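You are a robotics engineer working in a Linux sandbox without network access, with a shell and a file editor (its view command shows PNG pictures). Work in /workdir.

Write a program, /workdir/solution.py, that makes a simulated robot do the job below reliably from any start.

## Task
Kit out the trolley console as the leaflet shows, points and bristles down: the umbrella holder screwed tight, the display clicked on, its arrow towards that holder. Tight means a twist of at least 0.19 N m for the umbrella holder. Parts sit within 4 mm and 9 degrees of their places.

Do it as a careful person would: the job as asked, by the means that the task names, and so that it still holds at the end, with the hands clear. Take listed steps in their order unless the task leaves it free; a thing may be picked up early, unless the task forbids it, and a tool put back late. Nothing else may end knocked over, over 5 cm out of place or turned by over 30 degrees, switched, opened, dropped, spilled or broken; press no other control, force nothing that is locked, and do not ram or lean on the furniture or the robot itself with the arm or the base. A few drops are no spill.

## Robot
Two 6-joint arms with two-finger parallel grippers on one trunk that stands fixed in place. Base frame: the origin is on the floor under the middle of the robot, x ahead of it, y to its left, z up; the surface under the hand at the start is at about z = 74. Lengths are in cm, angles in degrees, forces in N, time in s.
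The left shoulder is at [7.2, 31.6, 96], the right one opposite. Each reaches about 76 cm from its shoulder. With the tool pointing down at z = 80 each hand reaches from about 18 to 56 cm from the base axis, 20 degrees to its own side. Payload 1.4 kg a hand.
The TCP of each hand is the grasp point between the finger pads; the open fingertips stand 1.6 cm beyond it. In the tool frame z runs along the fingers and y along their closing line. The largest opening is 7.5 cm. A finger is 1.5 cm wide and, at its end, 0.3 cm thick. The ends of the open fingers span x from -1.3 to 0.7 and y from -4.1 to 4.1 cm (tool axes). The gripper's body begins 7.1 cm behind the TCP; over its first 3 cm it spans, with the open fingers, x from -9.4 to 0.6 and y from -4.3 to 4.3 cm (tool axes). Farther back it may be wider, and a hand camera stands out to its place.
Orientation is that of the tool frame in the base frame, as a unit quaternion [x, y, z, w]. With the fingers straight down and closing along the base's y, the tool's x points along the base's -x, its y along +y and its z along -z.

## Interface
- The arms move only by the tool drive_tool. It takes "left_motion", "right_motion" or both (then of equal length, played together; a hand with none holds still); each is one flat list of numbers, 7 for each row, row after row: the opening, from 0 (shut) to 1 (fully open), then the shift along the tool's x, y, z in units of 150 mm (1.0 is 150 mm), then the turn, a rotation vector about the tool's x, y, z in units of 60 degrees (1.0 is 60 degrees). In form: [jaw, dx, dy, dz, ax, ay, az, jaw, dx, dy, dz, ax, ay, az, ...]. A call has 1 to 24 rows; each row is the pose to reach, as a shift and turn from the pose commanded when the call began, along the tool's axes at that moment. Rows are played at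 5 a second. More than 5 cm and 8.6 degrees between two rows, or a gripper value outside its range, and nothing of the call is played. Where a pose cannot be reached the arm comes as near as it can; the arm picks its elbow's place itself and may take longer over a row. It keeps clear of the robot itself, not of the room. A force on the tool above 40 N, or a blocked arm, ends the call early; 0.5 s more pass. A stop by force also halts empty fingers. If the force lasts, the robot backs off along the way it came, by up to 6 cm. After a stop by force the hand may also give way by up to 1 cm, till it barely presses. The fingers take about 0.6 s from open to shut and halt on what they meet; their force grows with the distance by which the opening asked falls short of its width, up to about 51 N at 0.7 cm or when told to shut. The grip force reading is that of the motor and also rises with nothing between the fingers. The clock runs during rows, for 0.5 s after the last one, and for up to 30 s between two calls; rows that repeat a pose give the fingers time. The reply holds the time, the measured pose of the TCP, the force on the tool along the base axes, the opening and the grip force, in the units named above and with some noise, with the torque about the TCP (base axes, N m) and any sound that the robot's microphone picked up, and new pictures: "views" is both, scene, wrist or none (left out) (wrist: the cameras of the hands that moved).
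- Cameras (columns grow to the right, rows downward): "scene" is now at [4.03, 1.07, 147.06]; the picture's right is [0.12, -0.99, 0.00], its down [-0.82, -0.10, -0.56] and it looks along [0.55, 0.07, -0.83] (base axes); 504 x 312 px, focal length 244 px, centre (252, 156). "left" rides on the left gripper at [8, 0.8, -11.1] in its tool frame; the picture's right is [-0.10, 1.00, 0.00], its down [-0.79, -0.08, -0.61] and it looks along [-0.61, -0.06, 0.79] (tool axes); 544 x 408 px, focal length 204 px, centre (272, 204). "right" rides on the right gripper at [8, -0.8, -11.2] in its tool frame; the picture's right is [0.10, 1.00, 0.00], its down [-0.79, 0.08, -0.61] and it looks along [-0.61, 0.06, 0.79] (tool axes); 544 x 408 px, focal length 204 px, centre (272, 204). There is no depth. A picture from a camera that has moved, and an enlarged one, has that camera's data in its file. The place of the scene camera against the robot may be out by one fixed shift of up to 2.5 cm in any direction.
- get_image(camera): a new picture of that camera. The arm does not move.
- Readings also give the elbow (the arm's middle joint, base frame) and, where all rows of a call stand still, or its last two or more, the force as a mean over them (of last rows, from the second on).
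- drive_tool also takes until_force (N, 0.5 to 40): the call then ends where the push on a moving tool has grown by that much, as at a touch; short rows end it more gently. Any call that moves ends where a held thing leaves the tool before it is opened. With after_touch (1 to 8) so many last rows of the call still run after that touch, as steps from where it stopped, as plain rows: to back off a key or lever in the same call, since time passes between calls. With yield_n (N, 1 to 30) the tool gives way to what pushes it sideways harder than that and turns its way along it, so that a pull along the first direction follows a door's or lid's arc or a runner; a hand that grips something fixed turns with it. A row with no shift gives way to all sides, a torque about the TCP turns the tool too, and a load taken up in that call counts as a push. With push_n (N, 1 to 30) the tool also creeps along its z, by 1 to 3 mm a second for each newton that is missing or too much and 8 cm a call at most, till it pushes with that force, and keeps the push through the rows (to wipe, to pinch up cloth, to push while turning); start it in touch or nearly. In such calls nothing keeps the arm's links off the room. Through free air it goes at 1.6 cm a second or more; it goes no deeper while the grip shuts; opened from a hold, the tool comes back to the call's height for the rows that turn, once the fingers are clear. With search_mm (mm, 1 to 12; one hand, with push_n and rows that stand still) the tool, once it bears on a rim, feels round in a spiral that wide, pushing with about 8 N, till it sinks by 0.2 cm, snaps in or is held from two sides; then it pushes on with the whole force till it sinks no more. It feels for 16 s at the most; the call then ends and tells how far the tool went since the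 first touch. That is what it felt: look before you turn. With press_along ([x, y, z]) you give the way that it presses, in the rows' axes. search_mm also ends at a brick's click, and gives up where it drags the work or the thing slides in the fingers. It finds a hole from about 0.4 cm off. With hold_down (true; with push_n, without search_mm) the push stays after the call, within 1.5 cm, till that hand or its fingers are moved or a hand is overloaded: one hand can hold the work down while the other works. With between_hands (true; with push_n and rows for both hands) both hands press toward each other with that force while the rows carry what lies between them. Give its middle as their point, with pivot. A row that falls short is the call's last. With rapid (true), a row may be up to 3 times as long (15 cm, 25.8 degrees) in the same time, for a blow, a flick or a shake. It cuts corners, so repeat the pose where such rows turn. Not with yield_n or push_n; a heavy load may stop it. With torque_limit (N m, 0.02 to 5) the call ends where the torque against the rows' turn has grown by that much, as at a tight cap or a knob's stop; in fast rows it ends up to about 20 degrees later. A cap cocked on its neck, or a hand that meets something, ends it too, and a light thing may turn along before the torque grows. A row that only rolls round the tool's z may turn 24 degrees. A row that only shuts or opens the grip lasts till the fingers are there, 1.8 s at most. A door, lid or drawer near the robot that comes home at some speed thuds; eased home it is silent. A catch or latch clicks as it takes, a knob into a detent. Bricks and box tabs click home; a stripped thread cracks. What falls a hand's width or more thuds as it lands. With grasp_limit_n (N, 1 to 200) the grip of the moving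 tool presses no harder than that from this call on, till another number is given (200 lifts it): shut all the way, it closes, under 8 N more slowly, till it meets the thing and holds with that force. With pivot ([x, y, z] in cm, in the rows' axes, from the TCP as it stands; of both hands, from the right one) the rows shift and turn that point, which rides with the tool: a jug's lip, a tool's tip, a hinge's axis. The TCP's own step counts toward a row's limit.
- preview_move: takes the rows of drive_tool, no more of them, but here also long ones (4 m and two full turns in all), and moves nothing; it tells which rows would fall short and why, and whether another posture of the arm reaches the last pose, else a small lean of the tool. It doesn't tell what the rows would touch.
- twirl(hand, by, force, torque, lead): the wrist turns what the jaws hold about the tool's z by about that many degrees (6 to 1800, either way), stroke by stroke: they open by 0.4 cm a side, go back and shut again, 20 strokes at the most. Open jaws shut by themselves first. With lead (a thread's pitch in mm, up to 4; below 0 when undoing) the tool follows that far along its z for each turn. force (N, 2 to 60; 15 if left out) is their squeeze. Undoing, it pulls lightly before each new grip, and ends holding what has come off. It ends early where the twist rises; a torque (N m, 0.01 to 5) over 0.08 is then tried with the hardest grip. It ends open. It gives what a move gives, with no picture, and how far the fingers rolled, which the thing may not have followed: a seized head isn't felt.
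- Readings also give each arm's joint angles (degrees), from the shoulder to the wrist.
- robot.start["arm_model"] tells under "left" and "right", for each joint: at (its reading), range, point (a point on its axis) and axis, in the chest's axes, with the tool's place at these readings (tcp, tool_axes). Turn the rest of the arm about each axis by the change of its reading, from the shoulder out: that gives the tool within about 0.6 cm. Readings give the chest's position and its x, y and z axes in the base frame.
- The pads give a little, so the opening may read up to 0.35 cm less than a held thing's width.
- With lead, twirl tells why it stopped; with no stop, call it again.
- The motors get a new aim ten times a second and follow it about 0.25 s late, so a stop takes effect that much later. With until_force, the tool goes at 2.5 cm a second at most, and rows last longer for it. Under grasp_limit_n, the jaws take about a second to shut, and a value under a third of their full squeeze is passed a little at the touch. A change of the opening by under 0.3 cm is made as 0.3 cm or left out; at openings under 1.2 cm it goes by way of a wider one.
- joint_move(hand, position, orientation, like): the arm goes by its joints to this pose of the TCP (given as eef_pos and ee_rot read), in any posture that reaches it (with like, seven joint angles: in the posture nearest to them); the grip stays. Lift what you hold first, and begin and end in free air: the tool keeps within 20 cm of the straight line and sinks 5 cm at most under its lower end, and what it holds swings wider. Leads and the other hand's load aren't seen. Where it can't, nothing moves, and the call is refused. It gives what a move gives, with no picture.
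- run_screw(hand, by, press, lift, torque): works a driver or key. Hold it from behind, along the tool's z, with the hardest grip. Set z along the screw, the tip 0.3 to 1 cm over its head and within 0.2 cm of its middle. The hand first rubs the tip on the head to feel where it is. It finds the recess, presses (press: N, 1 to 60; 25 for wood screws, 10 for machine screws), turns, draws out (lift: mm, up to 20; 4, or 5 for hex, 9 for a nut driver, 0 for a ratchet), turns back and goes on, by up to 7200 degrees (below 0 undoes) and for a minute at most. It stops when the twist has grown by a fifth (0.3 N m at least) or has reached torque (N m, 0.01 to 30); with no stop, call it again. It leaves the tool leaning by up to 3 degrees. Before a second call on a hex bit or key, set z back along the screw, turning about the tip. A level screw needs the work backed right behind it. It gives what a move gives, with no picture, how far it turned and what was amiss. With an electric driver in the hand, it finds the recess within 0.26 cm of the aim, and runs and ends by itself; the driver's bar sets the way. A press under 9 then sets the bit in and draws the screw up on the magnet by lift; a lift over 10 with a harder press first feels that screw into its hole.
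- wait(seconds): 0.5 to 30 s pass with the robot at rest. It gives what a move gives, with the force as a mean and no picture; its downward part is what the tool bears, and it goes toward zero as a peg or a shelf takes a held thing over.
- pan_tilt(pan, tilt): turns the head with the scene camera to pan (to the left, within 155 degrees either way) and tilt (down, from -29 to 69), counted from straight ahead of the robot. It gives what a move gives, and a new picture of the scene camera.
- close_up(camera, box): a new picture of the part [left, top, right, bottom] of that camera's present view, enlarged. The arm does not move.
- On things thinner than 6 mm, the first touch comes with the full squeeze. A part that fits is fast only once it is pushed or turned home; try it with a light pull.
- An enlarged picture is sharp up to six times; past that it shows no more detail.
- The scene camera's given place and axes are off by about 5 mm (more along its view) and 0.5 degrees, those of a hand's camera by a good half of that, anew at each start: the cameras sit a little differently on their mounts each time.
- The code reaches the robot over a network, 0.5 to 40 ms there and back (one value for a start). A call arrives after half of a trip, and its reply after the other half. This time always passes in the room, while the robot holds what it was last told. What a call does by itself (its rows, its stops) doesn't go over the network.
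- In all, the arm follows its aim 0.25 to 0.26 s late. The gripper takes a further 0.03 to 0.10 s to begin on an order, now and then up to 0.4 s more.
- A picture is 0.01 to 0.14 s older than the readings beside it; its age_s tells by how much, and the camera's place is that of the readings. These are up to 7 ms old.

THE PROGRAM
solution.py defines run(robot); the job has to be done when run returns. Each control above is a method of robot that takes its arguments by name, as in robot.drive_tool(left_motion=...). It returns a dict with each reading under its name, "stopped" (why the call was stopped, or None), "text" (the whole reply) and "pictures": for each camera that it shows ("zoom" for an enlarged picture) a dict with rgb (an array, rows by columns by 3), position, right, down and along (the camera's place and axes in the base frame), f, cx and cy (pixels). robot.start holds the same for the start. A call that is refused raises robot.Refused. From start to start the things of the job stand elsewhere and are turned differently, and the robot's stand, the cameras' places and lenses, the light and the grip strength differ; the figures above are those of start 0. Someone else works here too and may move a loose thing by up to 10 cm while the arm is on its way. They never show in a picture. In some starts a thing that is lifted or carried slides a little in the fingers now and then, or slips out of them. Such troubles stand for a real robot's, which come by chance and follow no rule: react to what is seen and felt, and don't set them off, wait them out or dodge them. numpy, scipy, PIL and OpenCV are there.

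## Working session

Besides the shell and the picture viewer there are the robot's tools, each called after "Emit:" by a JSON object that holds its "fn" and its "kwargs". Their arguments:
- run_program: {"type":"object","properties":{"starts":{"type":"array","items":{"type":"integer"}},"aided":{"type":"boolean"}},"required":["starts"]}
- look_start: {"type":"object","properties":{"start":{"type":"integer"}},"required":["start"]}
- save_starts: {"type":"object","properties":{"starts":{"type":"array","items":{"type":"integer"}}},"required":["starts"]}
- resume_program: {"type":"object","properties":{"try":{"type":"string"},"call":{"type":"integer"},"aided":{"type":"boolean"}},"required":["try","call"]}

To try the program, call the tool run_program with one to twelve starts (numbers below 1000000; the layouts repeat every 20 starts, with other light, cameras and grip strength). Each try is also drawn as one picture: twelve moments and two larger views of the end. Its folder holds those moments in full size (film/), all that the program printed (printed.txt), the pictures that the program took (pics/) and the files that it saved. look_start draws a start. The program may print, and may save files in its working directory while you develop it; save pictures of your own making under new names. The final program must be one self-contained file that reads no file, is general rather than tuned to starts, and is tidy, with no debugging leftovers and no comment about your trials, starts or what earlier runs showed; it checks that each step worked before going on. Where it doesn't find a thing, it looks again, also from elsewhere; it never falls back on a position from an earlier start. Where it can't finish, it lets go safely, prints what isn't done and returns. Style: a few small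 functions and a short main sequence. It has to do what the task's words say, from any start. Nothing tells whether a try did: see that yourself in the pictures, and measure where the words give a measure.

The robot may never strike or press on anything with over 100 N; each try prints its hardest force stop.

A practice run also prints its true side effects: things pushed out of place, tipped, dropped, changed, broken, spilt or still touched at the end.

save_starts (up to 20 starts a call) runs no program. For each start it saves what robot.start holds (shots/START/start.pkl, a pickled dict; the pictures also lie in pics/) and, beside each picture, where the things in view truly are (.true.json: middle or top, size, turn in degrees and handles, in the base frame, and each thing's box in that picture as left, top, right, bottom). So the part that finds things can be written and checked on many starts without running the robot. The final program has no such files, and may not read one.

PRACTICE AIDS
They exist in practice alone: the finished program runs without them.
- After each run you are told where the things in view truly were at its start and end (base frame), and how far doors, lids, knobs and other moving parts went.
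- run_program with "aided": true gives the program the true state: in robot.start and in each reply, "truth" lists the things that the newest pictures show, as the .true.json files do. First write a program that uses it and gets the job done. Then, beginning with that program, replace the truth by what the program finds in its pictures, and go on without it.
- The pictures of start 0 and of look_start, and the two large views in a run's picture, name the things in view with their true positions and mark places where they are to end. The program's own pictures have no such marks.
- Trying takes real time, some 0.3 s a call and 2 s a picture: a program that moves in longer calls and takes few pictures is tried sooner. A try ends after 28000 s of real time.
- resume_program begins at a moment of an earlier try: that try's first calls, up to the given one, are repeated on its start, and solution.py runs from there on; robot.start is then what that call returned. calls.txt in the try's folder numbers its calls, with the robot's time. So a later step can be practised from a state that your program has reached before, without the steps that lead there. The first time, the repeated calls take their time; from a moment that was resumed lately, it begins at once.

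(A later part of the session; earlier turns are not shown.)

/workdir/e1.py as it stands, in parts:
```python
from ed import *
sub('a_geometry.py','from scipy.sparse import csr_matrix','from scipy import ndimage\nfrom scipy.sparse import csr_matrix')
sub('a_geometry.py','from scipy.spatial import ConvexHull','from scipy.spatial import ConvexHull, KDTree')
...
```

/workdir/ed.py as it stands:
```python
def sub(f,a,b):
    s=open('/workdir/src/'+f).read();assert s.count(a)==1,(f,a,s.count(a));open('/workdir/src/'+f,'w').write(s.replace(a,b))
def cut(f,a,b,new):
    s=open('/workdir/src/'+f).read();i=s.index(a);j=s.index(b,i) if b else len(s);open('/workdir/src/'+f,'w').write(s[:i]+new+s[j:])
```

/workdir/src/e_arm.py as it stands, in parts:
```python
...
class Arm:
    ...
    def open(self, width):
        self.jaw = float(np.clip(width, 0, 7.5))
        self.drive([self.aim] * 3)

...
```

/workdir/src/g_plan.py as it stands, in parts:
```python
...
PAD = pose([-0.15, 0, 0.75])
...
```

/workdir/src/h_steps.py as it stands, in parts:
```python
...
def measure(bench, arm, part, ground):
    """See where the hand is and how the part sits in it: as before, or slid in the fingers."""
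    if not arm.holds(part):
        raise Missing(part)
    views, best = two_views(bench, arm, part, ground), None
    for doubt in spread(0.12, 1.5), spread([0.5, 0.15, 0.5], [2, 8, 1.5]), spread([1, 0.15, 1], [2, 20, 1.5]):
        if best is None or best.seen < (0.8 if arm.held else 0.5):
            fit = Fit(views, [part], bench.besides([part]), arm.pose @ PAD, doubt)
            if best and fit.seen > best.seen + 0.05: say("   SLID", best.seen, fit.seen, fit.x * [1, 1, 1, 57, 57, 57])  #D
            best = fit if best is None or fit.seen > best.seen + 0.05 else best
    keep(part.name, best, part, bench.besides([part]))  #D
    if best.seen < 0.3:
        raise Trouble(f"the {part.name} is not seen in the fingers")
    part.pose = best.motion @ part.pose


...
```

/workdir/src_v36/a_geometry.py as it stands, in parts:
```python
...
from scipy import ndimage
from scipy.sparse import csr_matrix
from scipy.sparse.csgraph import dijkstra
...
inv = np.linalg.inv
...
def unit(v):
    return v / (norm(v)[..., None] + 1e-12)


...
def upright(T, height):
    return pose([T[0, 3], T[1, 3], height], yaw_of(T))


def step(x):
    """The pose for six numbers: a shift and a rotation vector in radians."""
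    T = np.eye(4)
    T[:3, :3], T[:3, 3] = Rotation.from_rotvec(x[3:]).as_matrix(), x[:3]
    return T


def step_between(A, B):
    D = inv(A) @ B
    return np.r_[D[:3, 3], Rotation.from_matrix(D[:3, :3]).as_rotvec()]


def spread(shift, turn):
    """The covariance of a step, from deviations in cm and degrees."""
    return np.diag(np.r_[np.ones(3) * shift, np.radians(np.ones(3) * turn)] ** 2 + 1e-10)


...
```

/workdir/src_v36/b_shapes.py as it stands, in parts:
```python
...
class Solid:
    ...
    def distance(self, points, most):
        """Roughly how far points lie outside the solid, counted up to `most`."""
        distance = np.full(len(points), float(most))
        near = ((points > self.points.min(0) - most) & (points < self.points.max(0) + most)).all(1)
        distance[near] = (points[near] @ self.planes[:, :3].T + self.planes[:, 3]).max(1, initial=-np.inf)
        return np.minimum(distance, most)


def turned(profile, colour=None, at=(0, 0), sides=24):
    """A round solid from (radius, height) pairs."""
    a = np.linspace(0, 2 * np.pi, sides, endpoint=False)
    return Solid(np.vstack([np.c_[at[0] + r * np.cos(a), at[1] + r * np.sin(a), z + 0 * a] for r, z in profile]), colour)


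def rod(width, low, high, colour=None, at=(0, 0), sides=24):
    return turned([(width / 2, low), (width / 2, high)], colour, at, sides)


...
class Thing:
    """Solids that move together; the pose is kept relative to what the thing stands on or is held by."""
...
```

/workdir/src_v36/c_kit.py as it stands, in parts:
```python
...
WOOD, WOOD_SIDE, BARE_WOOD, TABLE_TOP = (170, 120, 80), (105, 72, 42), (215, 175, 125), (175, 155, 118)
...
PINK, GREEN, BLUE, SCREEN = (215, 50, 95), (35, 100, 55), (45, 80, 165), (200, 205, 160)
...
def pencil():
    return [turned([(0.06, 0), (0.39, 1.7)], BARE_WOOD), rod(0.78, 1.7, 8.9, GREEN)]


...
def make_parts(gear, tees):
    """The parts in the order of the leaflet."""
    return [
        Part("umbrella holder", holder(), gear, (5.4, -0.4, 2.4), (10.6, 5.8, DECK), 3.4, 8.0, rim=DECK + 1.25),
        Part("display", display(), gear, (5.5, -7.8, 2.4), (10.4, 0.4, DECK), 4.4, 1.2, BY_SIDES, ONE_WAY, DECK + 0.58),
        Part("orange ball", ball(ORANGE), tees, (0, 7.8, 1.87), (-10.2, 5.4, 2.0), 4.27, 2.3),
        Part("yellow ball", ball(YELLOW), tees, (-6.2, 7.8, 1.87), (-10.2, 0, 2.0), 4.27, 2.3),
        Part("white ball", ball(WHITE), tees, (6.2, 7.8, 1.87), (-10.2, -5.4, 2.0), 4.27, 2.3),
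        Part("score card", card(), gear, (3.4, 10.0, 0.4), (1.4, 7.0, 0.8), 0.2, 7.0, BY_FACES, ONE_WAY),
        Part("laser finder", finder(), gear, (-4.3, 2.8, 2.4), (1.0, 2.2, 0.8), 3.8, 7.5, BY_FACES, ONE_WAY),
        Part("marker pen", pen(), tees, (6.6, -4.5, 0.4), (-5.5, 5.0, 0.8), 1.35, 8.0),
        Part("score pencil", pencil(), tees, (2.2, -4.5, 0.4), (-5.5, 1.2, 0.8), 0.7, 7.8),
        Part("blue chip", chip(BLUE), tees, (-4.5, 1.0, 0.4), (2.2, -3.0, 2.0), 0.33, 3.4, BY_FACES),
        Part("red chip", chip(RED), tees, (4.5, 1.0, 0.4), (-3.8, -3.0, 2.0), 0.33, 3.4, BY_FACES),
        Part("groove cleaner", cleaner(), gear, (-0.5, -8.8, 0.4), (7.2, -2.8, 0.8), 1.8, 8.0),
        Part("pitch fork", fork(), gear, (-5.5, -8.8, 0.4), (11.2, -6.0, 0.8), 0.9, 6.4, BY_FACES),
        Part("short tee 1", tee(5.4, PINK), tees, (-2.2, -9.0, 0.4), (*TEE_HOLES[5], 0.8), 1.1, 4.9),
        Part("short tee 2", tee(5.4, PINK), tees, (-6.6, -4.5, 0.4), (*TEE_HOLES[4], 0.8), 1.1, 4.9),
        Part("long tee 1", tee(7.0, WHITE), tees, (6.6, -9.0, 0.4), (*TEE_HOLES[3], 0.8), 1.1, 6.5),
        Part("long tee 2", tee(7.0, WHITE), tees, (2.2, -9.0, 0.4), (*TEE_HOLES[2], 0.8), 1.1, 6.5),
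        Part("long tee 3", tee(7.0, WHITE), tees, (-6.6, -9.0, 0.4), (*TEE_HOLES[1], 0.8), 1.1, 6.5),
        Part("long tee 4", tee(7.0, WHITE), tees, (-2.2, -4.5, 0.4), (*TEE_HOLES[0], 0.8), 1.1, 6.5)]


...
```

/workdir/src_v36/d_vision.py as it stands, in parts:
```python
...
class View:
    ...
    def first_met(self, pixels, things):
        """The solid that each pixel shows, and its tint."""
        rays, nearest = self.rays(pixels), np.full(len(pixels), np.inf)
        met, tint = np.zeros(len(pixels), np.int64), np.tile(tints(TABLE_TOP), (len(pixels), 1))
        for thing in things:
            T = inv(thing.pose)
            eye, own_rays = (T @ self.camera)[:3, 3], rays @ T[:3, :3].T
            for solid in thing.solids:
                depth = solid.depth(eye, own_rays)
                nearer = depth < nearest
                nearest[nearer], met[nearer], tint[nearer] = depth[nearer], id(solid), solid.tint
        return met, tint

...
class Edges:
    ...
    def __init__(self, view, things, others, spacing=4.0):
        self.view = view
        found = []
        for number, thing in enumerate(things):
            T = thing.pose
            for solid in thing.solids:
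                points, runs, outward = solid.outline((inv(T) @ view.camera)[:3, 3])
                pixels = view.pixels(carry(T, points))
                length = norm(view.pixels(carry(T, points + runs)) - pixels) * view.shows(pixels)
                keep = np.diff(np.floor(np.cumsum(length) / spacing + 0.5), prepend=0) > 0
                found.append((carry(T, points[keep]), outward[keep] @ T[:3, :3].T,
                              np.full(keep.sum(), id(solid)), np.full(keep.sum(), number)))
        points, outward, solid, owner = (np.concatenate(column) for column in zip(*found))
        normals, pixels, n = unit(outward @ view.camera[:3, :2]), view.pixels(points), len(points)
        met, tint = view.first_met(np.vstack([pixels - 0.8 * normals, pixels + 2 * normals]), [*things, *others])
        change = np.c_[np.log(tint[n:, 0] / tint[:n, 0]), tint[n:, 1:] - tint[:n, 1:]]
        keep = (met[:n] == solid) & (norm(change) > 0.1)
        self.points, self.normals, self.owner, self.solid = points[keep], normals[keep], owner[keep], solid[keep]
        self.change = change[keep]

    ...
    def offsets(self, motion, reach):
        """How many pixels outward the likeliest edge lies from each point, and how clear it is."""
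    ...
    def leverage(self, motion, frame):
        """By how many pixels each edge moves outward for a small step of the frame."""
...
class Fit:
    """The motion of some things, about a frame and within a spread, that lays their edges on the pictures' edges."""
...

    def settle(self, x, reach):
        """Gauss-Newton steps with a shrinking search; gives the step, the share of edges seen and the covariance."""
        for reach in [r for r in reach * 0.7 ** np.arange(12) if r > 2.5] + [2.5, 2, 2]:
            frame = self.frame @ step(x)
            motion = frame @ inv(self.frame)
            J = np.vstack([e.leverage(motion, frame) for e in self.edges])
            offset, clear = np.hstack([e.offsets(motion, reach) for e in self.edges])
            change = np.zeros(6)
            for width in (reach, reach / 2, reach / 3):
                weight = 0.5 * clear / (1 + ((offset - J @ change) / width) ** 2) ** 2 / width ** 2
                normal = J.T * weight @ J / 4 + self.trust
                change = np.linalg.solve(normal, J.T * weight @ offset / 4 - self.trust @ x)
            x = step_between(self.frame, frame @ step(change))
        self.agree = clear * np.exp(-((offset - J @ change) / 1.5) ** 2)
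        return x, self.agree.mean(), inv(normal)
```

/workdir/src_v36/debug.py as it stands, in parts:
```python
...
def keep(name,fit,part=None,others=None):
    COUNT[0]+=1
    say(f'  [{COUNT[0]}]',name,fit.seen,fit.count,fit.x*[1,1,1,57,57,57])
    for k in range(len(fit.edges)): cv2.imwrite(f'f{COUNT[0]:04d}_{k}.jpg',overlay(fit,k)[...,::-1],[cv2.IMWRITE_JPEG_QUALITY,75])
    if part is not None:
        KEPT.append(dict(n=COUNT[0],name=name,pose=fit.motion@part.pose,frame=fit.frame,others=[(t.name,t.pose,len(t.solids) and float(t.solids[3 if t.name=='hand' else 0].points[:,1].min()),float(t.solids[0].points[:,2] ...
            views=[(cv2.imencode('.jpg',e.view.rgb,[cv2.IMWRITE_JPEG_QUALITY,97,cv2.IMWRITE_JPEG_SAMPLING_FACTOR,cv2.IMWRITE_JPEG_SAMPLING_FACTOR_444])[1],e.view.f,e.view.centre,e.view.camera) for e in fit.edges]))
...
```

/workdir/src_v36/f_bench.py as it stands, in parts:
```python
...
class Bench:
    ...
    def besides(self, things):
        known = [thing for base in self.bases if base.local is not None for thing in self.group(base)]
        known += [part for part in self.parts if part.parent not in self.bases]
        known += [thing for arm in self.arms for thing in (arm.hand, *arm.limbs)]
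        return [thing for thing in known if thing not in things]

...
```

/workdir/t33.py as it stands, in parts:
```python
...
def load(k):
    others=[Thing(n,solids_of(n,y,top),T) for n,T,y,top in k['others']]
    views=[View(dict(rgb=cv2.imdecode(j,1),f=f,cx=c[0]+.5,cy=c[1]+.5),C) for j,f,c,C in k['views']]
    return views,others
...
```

View /tmp/b.jpg

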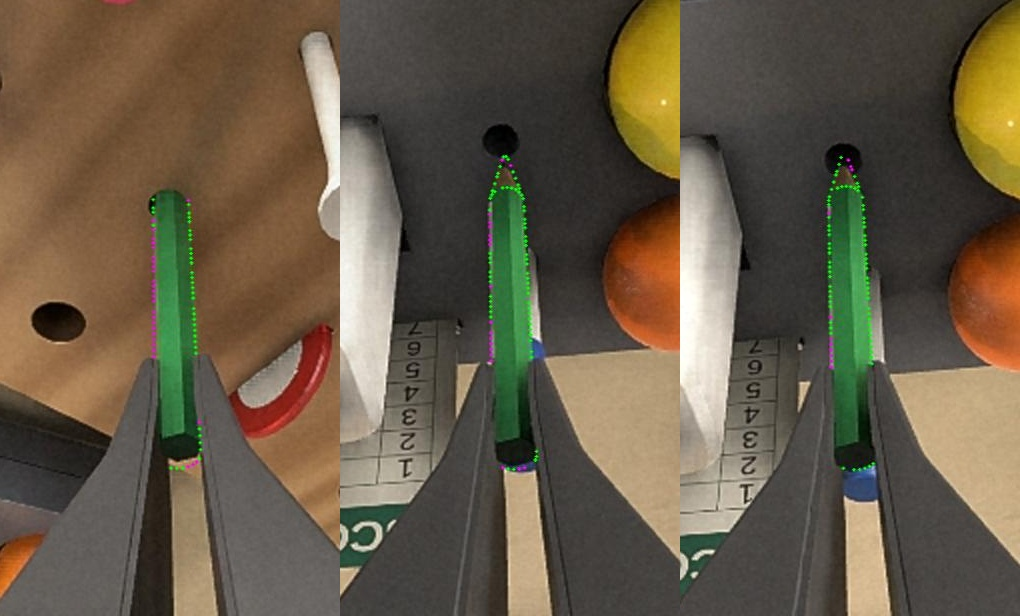

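```bash
cd /workdir && cat t33.py; sed -n '/^def turned/,/^def disc/p' src/b_shapes.py; for f in runs/0[23]*/printed.txt; do awk -v f=$f '/^=====/{p=$2" "$3} /SLID/{print substr(f,6,12),p,$0}' $f; done | tr -d '[]' | awk '{n=NF; if ($(n-5)^2+$(n-3)^2>0.16 || $(n-1)^2>12) print}' | sed 's/  */ /g' | cut -c1-110 | tail -30
```

```text
from dev import *
def solids_of(name,y,top):
    if name=='console': return CS
    if name.endswith('block'): return BS
    if name=='limb': return [rod(8,-3,top,sides=8)]
    if name=='hand':
        o=min(np.arange(0,7.6,.1),key=lambda o:abs(gripper_solids(round(o,1))[3].points[:,1].min()-y));return gripper_solids(round(o,1))
    return P[name].solids
CS,BS=console_solids(),block_solids();P={p.name:p for p in make_parts(None,None)}
def load(k):
    others=[Thing(n,solids_of(n,y,top),T) for n,T,y,top in k['others']]
    views=[View(dict(rgb=cv2.imdecode(j,1),f=f,cx=c[0]+.5,cy=c[1]+.5),C) for j,f,c,C in k['views']]
    return views,others
if __name__=='__main__':
    K=[k for s in (40,41,44,45,47,50,51,54,59) for k in pickle.load(open(f'runs/025_start{s}/kept.pkl','rb')) if 'tee' in k['name']][::5]
    D=[(k,*load(k)) for k in K]
    for r,h0,h1,rs in [(.5,1.1,.3,.27),(.55,1.1,.3,.27),(.55,1.1,.15,.27),(.55,.9,.15,.27),(.55,1.,.05,.27),(.55,.8,.1,.27),(.56,.9,.1,.28),(.55,.9,.15,.26)]:
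        R=[]
        for k,views,others in D:
            L,c=(5.4,PINK) if 'short' in k['name'] else (7.,WHITE)
            t=Thing('t',[turned([(0.07,0),(rs,.85),(rs,L-h0)],c),turned([(rs,L-h0),(r,L-h1),(r,L)],c)],k['pose'])
            f=Fit(views,[t],others,k['frame'],spread(.12,1.5));R.append([f.seen,(f.motion@t.pose)[2,3]-t.pose[2,3],norm(((f.motion@t.pose)-t.pose)[:2,3])])
        R=np.array(R);print(r,h0,h1,rs,R.mean(0).round(3).tolist(),R[:,0].min().round(2))
def turned(profile, colour=None, at=(0, 0), sides=24):
    """A round solid from (radius, height) pairs."""
    a = np.linspace(0, 2 * np.pi, sides, endpoint=False)
    return Solid(np.vstack([np.c_[at[0] + r * np.cos(a), at[1] + r * np.sin(a), z + 0 * a] for r, z in profile]), colour)


def rod(width, low, high, colour=None, at=(0, 0), sides=24):
    return turned([(width / 2, low), (width / 2, high)], colour, at, sides)


def slab(long, wide, low, high, colour=None, at=(0, 0), corner=0.0, bevel=0.0):
    """A box with rounded upright edges and a bevelled top."""
    a = np.radians(np.concatenate([np.linspace(0.1, 89.9, 8) + 90 * k for k in range(4)]))
    way = np.c_[np.cos(a), np.sin(a)]
    rim = at + corner * way + np.sign(way) * (np.array([long, wide]) / 2 - corner)
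    levels = (rim, low), (rim, high - bevel), (rim - bevel * way, high)
    return Solid(np.vstack([np.c_[outline, z + 0 * a] for outline, z in levels]), colour)


def disc(width, thick, height, colour):awk: cmd. line:1: (FILENAME=- FNR=1) fatal: attempt to access field -2
```

```bash
cd /workdir && python3 - <<'E'
import glob,re
for f in sorted(glob.glob('runs/0[23]*/printed.txt')):
    p=''
    for l in open(f):
        if l.startswith('====='): p=' '.join(l.split()[1:3])
        if 'SLID' in l:
            v=[float(x) for x in re.findall(r'-?\d+\.\d*',l)]
            if len(v)==8 and (v[2]**2+v[4]**2>.16 or abs(v[6])>3.5): print(f[5:17],p,*v)
from ed import *
cut('d_vision.py','    def settle(','','''    def settle(self, x, reach):
        """Gauss-Newton steps with a shrinking search; gives the step, the share of edges seen and the covariance.

        A seventh unknown lets all edges swell by a pixel or so, so that a thin thing's width is not taken for its distance.
        """
        trust = block_diag(self.trust, SWELL)
        for reach in [r for r in reach * 0.7 ** np.arange(12) if r > 2.5] + [2.5, 2, 2]:
            frame = self.frame @ step(x)
            motion = frame @ inv(self.frame)
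            offset, clear = np.hstack([e.offsets(motion, reach) for e in self.edges])
            J = np.c_[np.vstack([e.leverage(motion, frame) for e in self.edges]), np.ones(len(offset))]
            change = np.zeros(7)
            for width in (reach, reach / 2, reach / 3):
                weight = 0.5 * clear / (1 + ((offset - J @ change) / width) ** 2) ** 2 / width ** 2
                normal = J.T * weight @ J / 4 + trust
                change = np.linalg.solve(normal, J.T * weight @ offset / 4 - trust[:, :6] @ x)
            x = step_between(self.frame, frame @ step(change[:6]))
        agree = clear * np.exp(-((offset - J @ change) / 1.5) ** 2)
        return x, agree.mean(), inv(normal)[:6, :6]
''')
sub('a_geometry.py','from scipy.sparse import','from scipy.linalg import block_diag\nfrom scipy.sparse import')
E
grep -n "agree\|\.owner\|\.solid\b" src/*.py | grep -v exp
cat > t39.py <<'E'
from t33 import *
import dev
def seqs(pattern):
    for f in sorted(glob.glob(pattern)):
        K=[k for k in pickle.load(open(f,'rb')) if k['name'] in P]
        for n in P:
            s=[k for k in K if k['name']==n][:3]
            if len(s)==3: yield f.split('start')[1].split('/')[0],n,s
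def replay(n,s,doubts,solids=None):
    L0=L=inv(s[0]['frame'])@s[0]['pose'];sl=0
    for k in s[1:]:
        views,others=load(k);t=Thing(n,solids or P[n].solids,k['frame']@L);best=None
        for d in doubts:
            if best is None or best.seen<.8:
                f=Fit(views,[t],others,k['frame'],d)
                if best is None or f.seen>best.seen+.05: sl+=best is not None;best=f
        L=inv(k['frame'])@best.motion@t.pose
    eye=(inv(k['frame'])@views[0].camera)[:3,3]
    return (L-L0)[:3,3]@unit(L0[:3,3]-eye),best.seen,sl,len(best.edges)
D=spread(0.12, 1.5), spread([0.5, 0.15, 0.5], [2, 8, 1.5]), spread([1, 0.15, 1], [2, 20, 1.5])
if __name__=='__main__':
  for dev.SWELL in eval(sys.argv[1]):
    R=collections.defaultdict(list)
    for st,n,s in seqs('runs/038_*/kept.pkl'):
        if n[-1] in '234' or n in('white ball','yellow ball'): continue
        R[n].append(replay(n,s,D))
    print('swell',dev.SWELL)
    for n,r in R.items(): r=np.array(r);print(f'{n:16s} d {r[:,0].mean():5.2f} {r[:,0].min():5.2f} {r[:,0].max():5.2f} seen {r[:,1].mean():.2f} slid {r[:,2].sum():.0f} 1v {(r[:,3]==1).sum()}')
E
(timeout 570 python3 t39.py '[1e4]' > /tmp/o1 & timeout 570 python3 t39.py '[1.0]' > /tmp/o2; wait); paste /tmp/o1 /tmp/o2
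```

```text
021_start22/ groove cleaner 0.64 0.75 0.26 0.0 -0.32 0.1 -2.46 -0.01
023_start38/ display call 0.14 0.6 0.36 -0.02 0.52 -0.51 0.36 0.35
023_start38/ short tee 0.7 0.76 0.08 -0.09 -0.06 0.08 -3.52 -0.03
024_start30/ short tee 0.54 0.61 0.16 0.01 -0.28 0.24 -11.2 0.17
024_start30/ short tee 0.38 0.43 0.06 -0.0 -0.05 0.08 4.09 0.09
024_start30/ short tee 0.75 0.88 0.22 0.0 -0.42 0.55 1.46 0.37
024_start30/ short tee 0.69 0.77 -0.24 0.02 0.49 0.3 -0.71 0.22
024_start34/ short tee 0.74 0.79 0.33 -0.12 -0.3 -0.7 -5.41 0.57
025_start43/ groove cleaner 0.61 0.77 0.46 0.13 -0.24 1.31 -4.32 -0.19
025_start43/ long tee 0.54 0.59 0.51 -0.07 0.42 -0.59 -6.05 0.08
025_start46/ short tee 0.69 0.87 -0.07 -0.12 0.09 -0.49 -7.23 0.09
025_start46/ short tee 0.55 0.87 0.09 0.02 -0.15 -0.7 6.24 0.08
025_start50/ score pencil 0.62 0.79 -0.17 -0.01 0.18 0.15 -5.34 -0.07
025_start50/ score pencil 0.79 0.94 -0.38 -0.01 0.39 0.7 -9.61 -0.13
025_start50/ score pencil 0.35 0.66 0.4 0.03 0.14 -0.47 7.57 -0.02
025_start52/ long tee 0.38 0.47 -0.12 -0.03 0.02 -0.58 -3.73 0.04
025_start52/ long tee 0.49 0.58 0.01 0.13 -0.12 -0.08 3.93 0.03
029_start43/ short tee 0.71 0.79 -0.15 -0.01 0.51 -0.02 4.17 0.0
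029_start43/ short tee 0.72 0.79 -0.03 -0.01 0.34 0.41 4.38 -0.19
029_start43/ short tee 0.7 0.8 -0.34 -0.02 0.51 0.2 -1.85 -0.1
029_start43/ short tee 0.78 0.84 -0.33 -0.05 0.36 0.3 -8.04 -0.07
030_start43/ short tee 0.64 0.76 0.1 -0.02 -0.17 0.01 3.89 0.0
030_start43/ short tee 0.61 0.7 0.13 -0.02 -0.13 0.64 3.82 -0.24
030_start43/ short tee 0.61 0.72 0.09 0.0 -0.06 0.76 3.98 -0.32
033_start43/ short tee 0.8 0.85 -0.05 -0.06 0.11 -0.38 -7.92 0.1
033_start43/ short tee 0.6 0.85 0.04 0.0 -0.08 -0.46 8.22 0.09
038_start87/ laser finder 0.37 0.72 -0.29 0.0 0.57 0.17 2.38 0.77
038_start94/ score pencil 0.68 0.76 -0.22 0.01 0.39 0.02 0.71 -0.04
038_start94/ score pencil 0.77 0.85 -0.21 -0.0 0.39 0.1 0.83 -0.04
038_start99/ score card 0.62 0.87 0.17 0.02 0.57 0.05 -1.29 -0.19
038_start99/ laser finder 0.36 0.71 -0.3 -0.02 0.59 0.26 2.05 0.42
src/d_vision.py:81:        self.points, self.normals, self.owner, self.solid = points[keep], normals[keep], owner[keep], solid[keep]
src/d_vision.py:182:        return x, agree.mean(), inv(normal)[:6, :6]
swell 10000.0	swell 1.0
umbrella holder  d -0.04 -0.08  0.01 seen 0.63 slid 0 1v 0	umbrella holder  d -0.04 -0.08  0.01 seen 0.64 slid 0 1v 0
display          d -0.00 -0.07  0.30 seen 0.56 slid 1 1v 0	display          d -0.01 -0.08  0.31 seen 0.56 slid 1 1v 0
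orange ball      d  0.01 -0.08  0.07 seen 0.82 slid 0 1v 0	orange ball      d  0.03 -0.04  0.10 seen 0.84 slid 0 1v 0
score card       d  0.01 -0.26  0.56 seen 0.88 slid 1 1v 0	score card       d  0.00 -0.28  0.55 seen 0.88 slid 2 1v 0
laser finder     d  0.05 -0.15  0.50 seen 0.75 slid 2 1v 0	laser finder     d  0.05 -0.16  0.50 seen 0.76 slid 2 1v 0
marker pen       d -0.01 -0.06  0.05 seen 0.91 slid 0 1v 0	marker pen       d -0.01 -0.06  0.05 seen 0.91 slid 0 1v 0
score pencil     d  0.13 -0.03  0.78 seen 0.83 slid 6 1v 1	score pencil     d  0.09 -0.04  0.29 seen 0.84 slid 5 1v 1
blue chip        d -0.00 -0.08  0.13 seen 0.84 slid 0 1v 0	blue chip        d  0.00 -0.07  0.12 seen 0.85 slid 0 1v 0
red chip         d  0.01 -0.09  0.10 seen 0.89 slid 1 1v 0	red chip         d  0.01 -0.05  0.08 seen 0.89 slid 0 1v 0
groove cleaner   d  0.03 -0.15  0.11 seen 0.76 slid 4 1v 0	groove cleaner   d  0.04 -0.16  0.11 seen 0.76 slid 4 1v 0
pitch fork       d -0.05 -0.18  0.05 seen 0.79 slid 2 1v 0	pitch fork       d -0.05 -0.13  0.05 seen 0.79 slid 1 1v 0
short tee 1      d -0.02 -0.07  0.06 seen 0.84 slid 0 1v 0	short tee 1      d -0.01 -0.06  0.06 seen 0.86 slid 0 1v 0
long tee 1       d -0.02 -0.11  0.04 seen 0.86 slid 0 1v 0	long tee 1       d -0.02 -0.11  0.05 seen 0.86 slid 0 1v 0
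```

```bash
cd /workdir && python3 - <<'E'
from ed import *
sub('d_vision.py','block_diag(self.trust, SWELL)','block_diag(self.trust, 1.0)')
sub('d_vision.py','for number, thing in enumerate(things):','for thing in things:')
sub('d_vision.py','''outward[keep] @ T[:3, :3].T,
                              np.full(keep.sum(), id(solid)), np.full(keep.sum(), number)))''','''outward[keep] @ T[:3, :3].T, np.full(keep.sum(), id(solid))))''')
sub('d_vision.py','points, outward, solid, owner = ','points, outward, solid = ')
sub('d_vision.py','''self.points, self.normals, self.owner, self.solid = points[keep], normals[keep], owner[keep], solid[keep]
        self.change = change[keep]''','self.points, self.normals, self.change = points[keep], normals[keep], change[keep]')
sub('c_kit.py','[turned([(0.06, 0), (0.39, 1.7)], BARE_WOOD), rod(0.78, 1.7, 8.9, GREEN)]','[turned([(0.06, 0), (0.36, 1.7)], BARE_WOOD), rod(0.73, 1.7, 8.9, GREEN)]')
sub('h_steps.py','''    for doubt in spread(0.12, 1.5), spread([0.5, 0.15, 0.5], [2, 8, 1.5]), spread([1, 0.15, 1], [2, 20, 1.5]):
''','''    pads = arm.pose @ PAD
    for doubt in spread(0.12, 1.5), spread([0.2, 0.15, 0.5], [2, 8, 1.5]), spread([0.6, 0.15, 1], [2, 20, 1.5]):
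''')
sub('h_steps.py','bench.besides([part]), arm.pose @ PAD, doubt)','bench.besides([part]), upright(pads, pads[2, 3]), doubt)')
s=open('t39.py').read()
s=s.replace("f=Fit(views,[t],others,k['frame'],d)","f=Fit(views,[t],others,upright(k['frame'],k['frame'][2,3]),d)").replace("spread([0.5, 0.15, 0.5], [2, 8, 1.5]), spread([1, 0.15, 1]","spread([0.2, 0.15, 0.5], [2, 8, 1.5]), spread([.6, 0.15, 1]").replace("runs/038_*","runs/'+sys.argv[2]+'_*")
open('t39.py','w').write(s)
E
(timeout 570 python3 t39.py '[1]' 038 > /tmp/o1 & timeout 570 python3 t39.py '[1.0]' 036 > /tmp/o2; wait); paste /tmp/o1 /tmp/o2;  N=50 W=110 X='route|\] look|refind|raised|-1.00' ./pt 84 "display" 038 | uniq | head -44
```

```text
swell 1	swell 1.0
umbrella holder  d -0.04 -0.09  0.01 seen 0.64 slid 0 1v 0	umbrella holder  d  0.01 -0.11  0.15 seen 0.61 slid 0 1v 0
display          d -0.01 -0.08  0.31 seen 0.56 slid 1 1v 0	display          d -0.03 -0.10  0.03 seen 0.55 slid 0 1v 0
orange ball      d  0.03 -0.04  0.10 seen 0.84 slid 0 1v 0	orange ball      d -0.01 -0.10  0.05 seen 0.87 slid 0 1v 0
score card       d  0.00 -0.28  0.55 seen 0.88 slid 2 1v 0	score card       d -0.00 -0.12  0.25 seen 0.85 slid 1 1v 0
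laser finder     d  0.05 -0.16  0.50 seen 0.76 slid 2 1v 0	laser finder     d -0.09 -0.77  0.04 seen 0.75 slid 1 1v 0
marker pen       d -0.01 -0.06  0.05 seen 0.91 slid 0 1v 0	marker pen       d -0.03 -0.15  0.03 seen 0.91 slid 0 1v 0
score pencil     d  0.05 -0.04  0.21 seen 0.81 slid 3 1v 1	score pencil     d  0.04 -0.06  0.18 seen 0.83 slid 4 1v 2
blue chip        d  0.00 -0.07  0.12 seen 0.85 slid 0 1v 0	blue chip        d  0.03 -0.08  0.24 seen 0.85 slid 1 1v 0
red chip         d  0.01 -0.06  0.08 seen 0.89 slid 0 1v 0	red chip         d  0.02 -0.06  0.10 seen 0.89 slid 0 1v 0
groove cleaner   d  0.06 -0.17  0.16 seen 0.76 slid 4 1v 0	groove cleaner   d  0.03 -0.12  0.24 seen 0.75 slid 5 1v 0
pitch fork       d -0.05 -0.13  0.05 seen 0.79 slid 1 1v 0	pitch fork       d -0.00 -0.10  0.13 seen 0.78 slid 0 1v 0
short tee 1      d -0.01 -0.06  0.06 seen 0.86 slid 0 1v 0	short tee 1      d -0.02 -0.05  0.01 seen 0.86 slid 0 1v 1
long tee 1       d -0.02 -0.11  0.05 seen 0.86 slid 0 1v 0	long tee 1       d -0.02 -0.14  0.09 seen 0.85 slid 0 1v 0
===== display call 195 clock 363.40
display heading 90 lean 30.00 merit 121.23 0 3.50
 [46] waiting display .90 130 [.01 .03 . -. -. .02]
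 reach 2.00 [-.09 -.1 -.06 -.27 -.37 -.07] [.1 -.6 2.]
 reach 0 [-.08 -.18 -.04 -.46 -.17 -.37] [.4 -.2 2.]
gripped 4.29 55.60
 [49] display .74 240 [.07 -.16 -.07 .02 .33 -.46]
lifted 4.29 [-.3 -1.3 -2.3] [-.08 .02 -.05]
hover 30.83 [23.05 28.14 117.21 10.79 12.01 24.61]
 TEXT 206 heard: thud | stopped in row 8 (right hand): the held thing left the tool; the commanded pose is now
Trouble: the arm was stopped on its way
 [50] seated display .06 154 [. -.02 -.14 .73 -.12 .19]
 [54] confirm display .06 186 [.01 .04 -.06 -.04 -.01 .04]
 [55] confirm display .83 155 [-.01 -.04 . .53 .55 -5.43]
 [56] confirm display .90 139 [-.01 -.04 . .53 .59 -5.41]
 [57] confirm display .82 158 [-.01 -.04 . .69 .49 -5.31]
 [58] confirm display .89 140 [-.01 -.04 . .53 .53 -5.48]
 [59] confirm display .21 152 [.08 .01 . -.01 .01 .25]
 [60] confirm display .21 135 [.05 .06 -. .04 .03 .56]
 sought .90 [40.47 -32.45 77.26] [.01 -.01 1.]
Trouble: the display is out of reach
===== display call 904 clock 1061.10
display heading 90 lean 15.00 merit 124.17 0 3.50
 wider .35 .87
 [348] waiting display .87 310 [.06 1.17 -.01 .14 . -1.54]
 reach 2.00 [.09 .04 .15 -.56 .11 -.24] [-4. -.3 1.6]
 reach 0 [-.05 .1 .11 -.61 .18 -.3] [2.6 -1.5 1.2]
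gripped 4.31 56.40
 [351] display .84 302 [.01 -. . .19 -.06 -.09]
lifted 4.31 [3.9 -.9 -2.] [-.08 . -.15]
hover -.52 [19.93 36.82 98.93 33.85 4.18 23.56]
 [354] display .61 254 [-.02 -. .01 -.03 -.25 -.11]
 [356] display .66 234 [. -. -.01 -.05 -.06 -.11]
 peck 0 [. .]
 step [.15 .03 -.05 -.11 .08 -.37] .40 [-3.8 -1.5 .5]
 step [.08 .05 -.37 .01 .09 -.38] .39 [-4.4 -1.4 1.5]
 step [.11 .06 -.5 .01 .09 -.38] .39 [-.1 . 7.5]
 step [.06 .01 -.53 -.21 -.16 -.29] .65 [-2.6 -.8 9.7]
 TEXT 930 heard: snap
 step [.04 -.03 -.67 -.33 .06 -.25] .82 [-.8 -.3 11.8]
 [358] seated display .68 298 [.01 -.02 .1 -.51 -.03 -.54]
 [362] confirm umbrella holder .70 199 [.02 -.02 -.01 .08 -.07 .04]
 [363] confirm display .72 162 [-.02 -.01 .04 .15 -.05 .12]
 [364] confirm orange ball .88 56 [-.01 -.04 .01 -.01 .06 .13]
```

```bash
cd /workdir && ls && wc -l src/*.py && cat build.py
```

```text
build.py
dev.py
dr
e1.py
ed.py
fits.pkl
goals.pkl
kept.py
layouts.pkl
lg
mm.py
mont.py
o1.txt
o2.txt
off.py
pics
pt
refine.py
runs
selfc.pkl
shots
sl.py
sm
solution.py
src
src_v19
src_v21
src_v25
src_v36
st.py
start0
t1.py
t10.py
t11.py
t12.py
t13.py
t14.py
t15.py
t16.py
t17.py
t18.py
t19.py
t2.py
t20.py
t21.py
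t22.py
t23.py
t24.py
t25.py
t26.py
t27.py
t28.py
t29.py
t3.py
t30.py
t31.py
t32.py
t33.py
t34.py
t35.py
t36.py
t37.py
t38.py
t39.py
t4.py
t5.py
t6.py
t7.py
t8.py
t9.py
  132 src/a_geometry.py
  113 src/b_shapes.py
  152 src/c_kit.py
  180 src/d_vision.py
   67 src/debug.py
  166 src/e_arm.py
   28 src/exp0.py
    9 src/exp1.py
   25 src/exp2.py
   22 src/exp3.py
   23 src/exp4.py
   24 src/exp5.py
    6 src/exp6.py
   14 src/exp7.py
   20 src/exp8.py
  195 src/f_bench.py
  285 src/g_plan.py
  274 src/h_steps.py
   87 src/i_main.py
 1822 total
import glob,sys
src=''.join(open(f).read() for f in sorted(glob.glob('/workdir/src/[a-y]_*.py')))
if len(sys.argv)>1 and sys.argv[1]=='final':
    src=''.join(l for l in src.splitlines(True) if not l.rstrip().endswith('#D'))
else:
    src+=open('/workdir/src/debug.py').read()
    for f in sys.argv[1:]: src+=f'STATE=pickle.loads({open(f,"rb").read()!r})\n' if f.endswith('pkl') else open(f).read()
open('/workdir/solution.py','w').write(src);compile(src,'s','exec');print(src.count('\n'),'lines')
```

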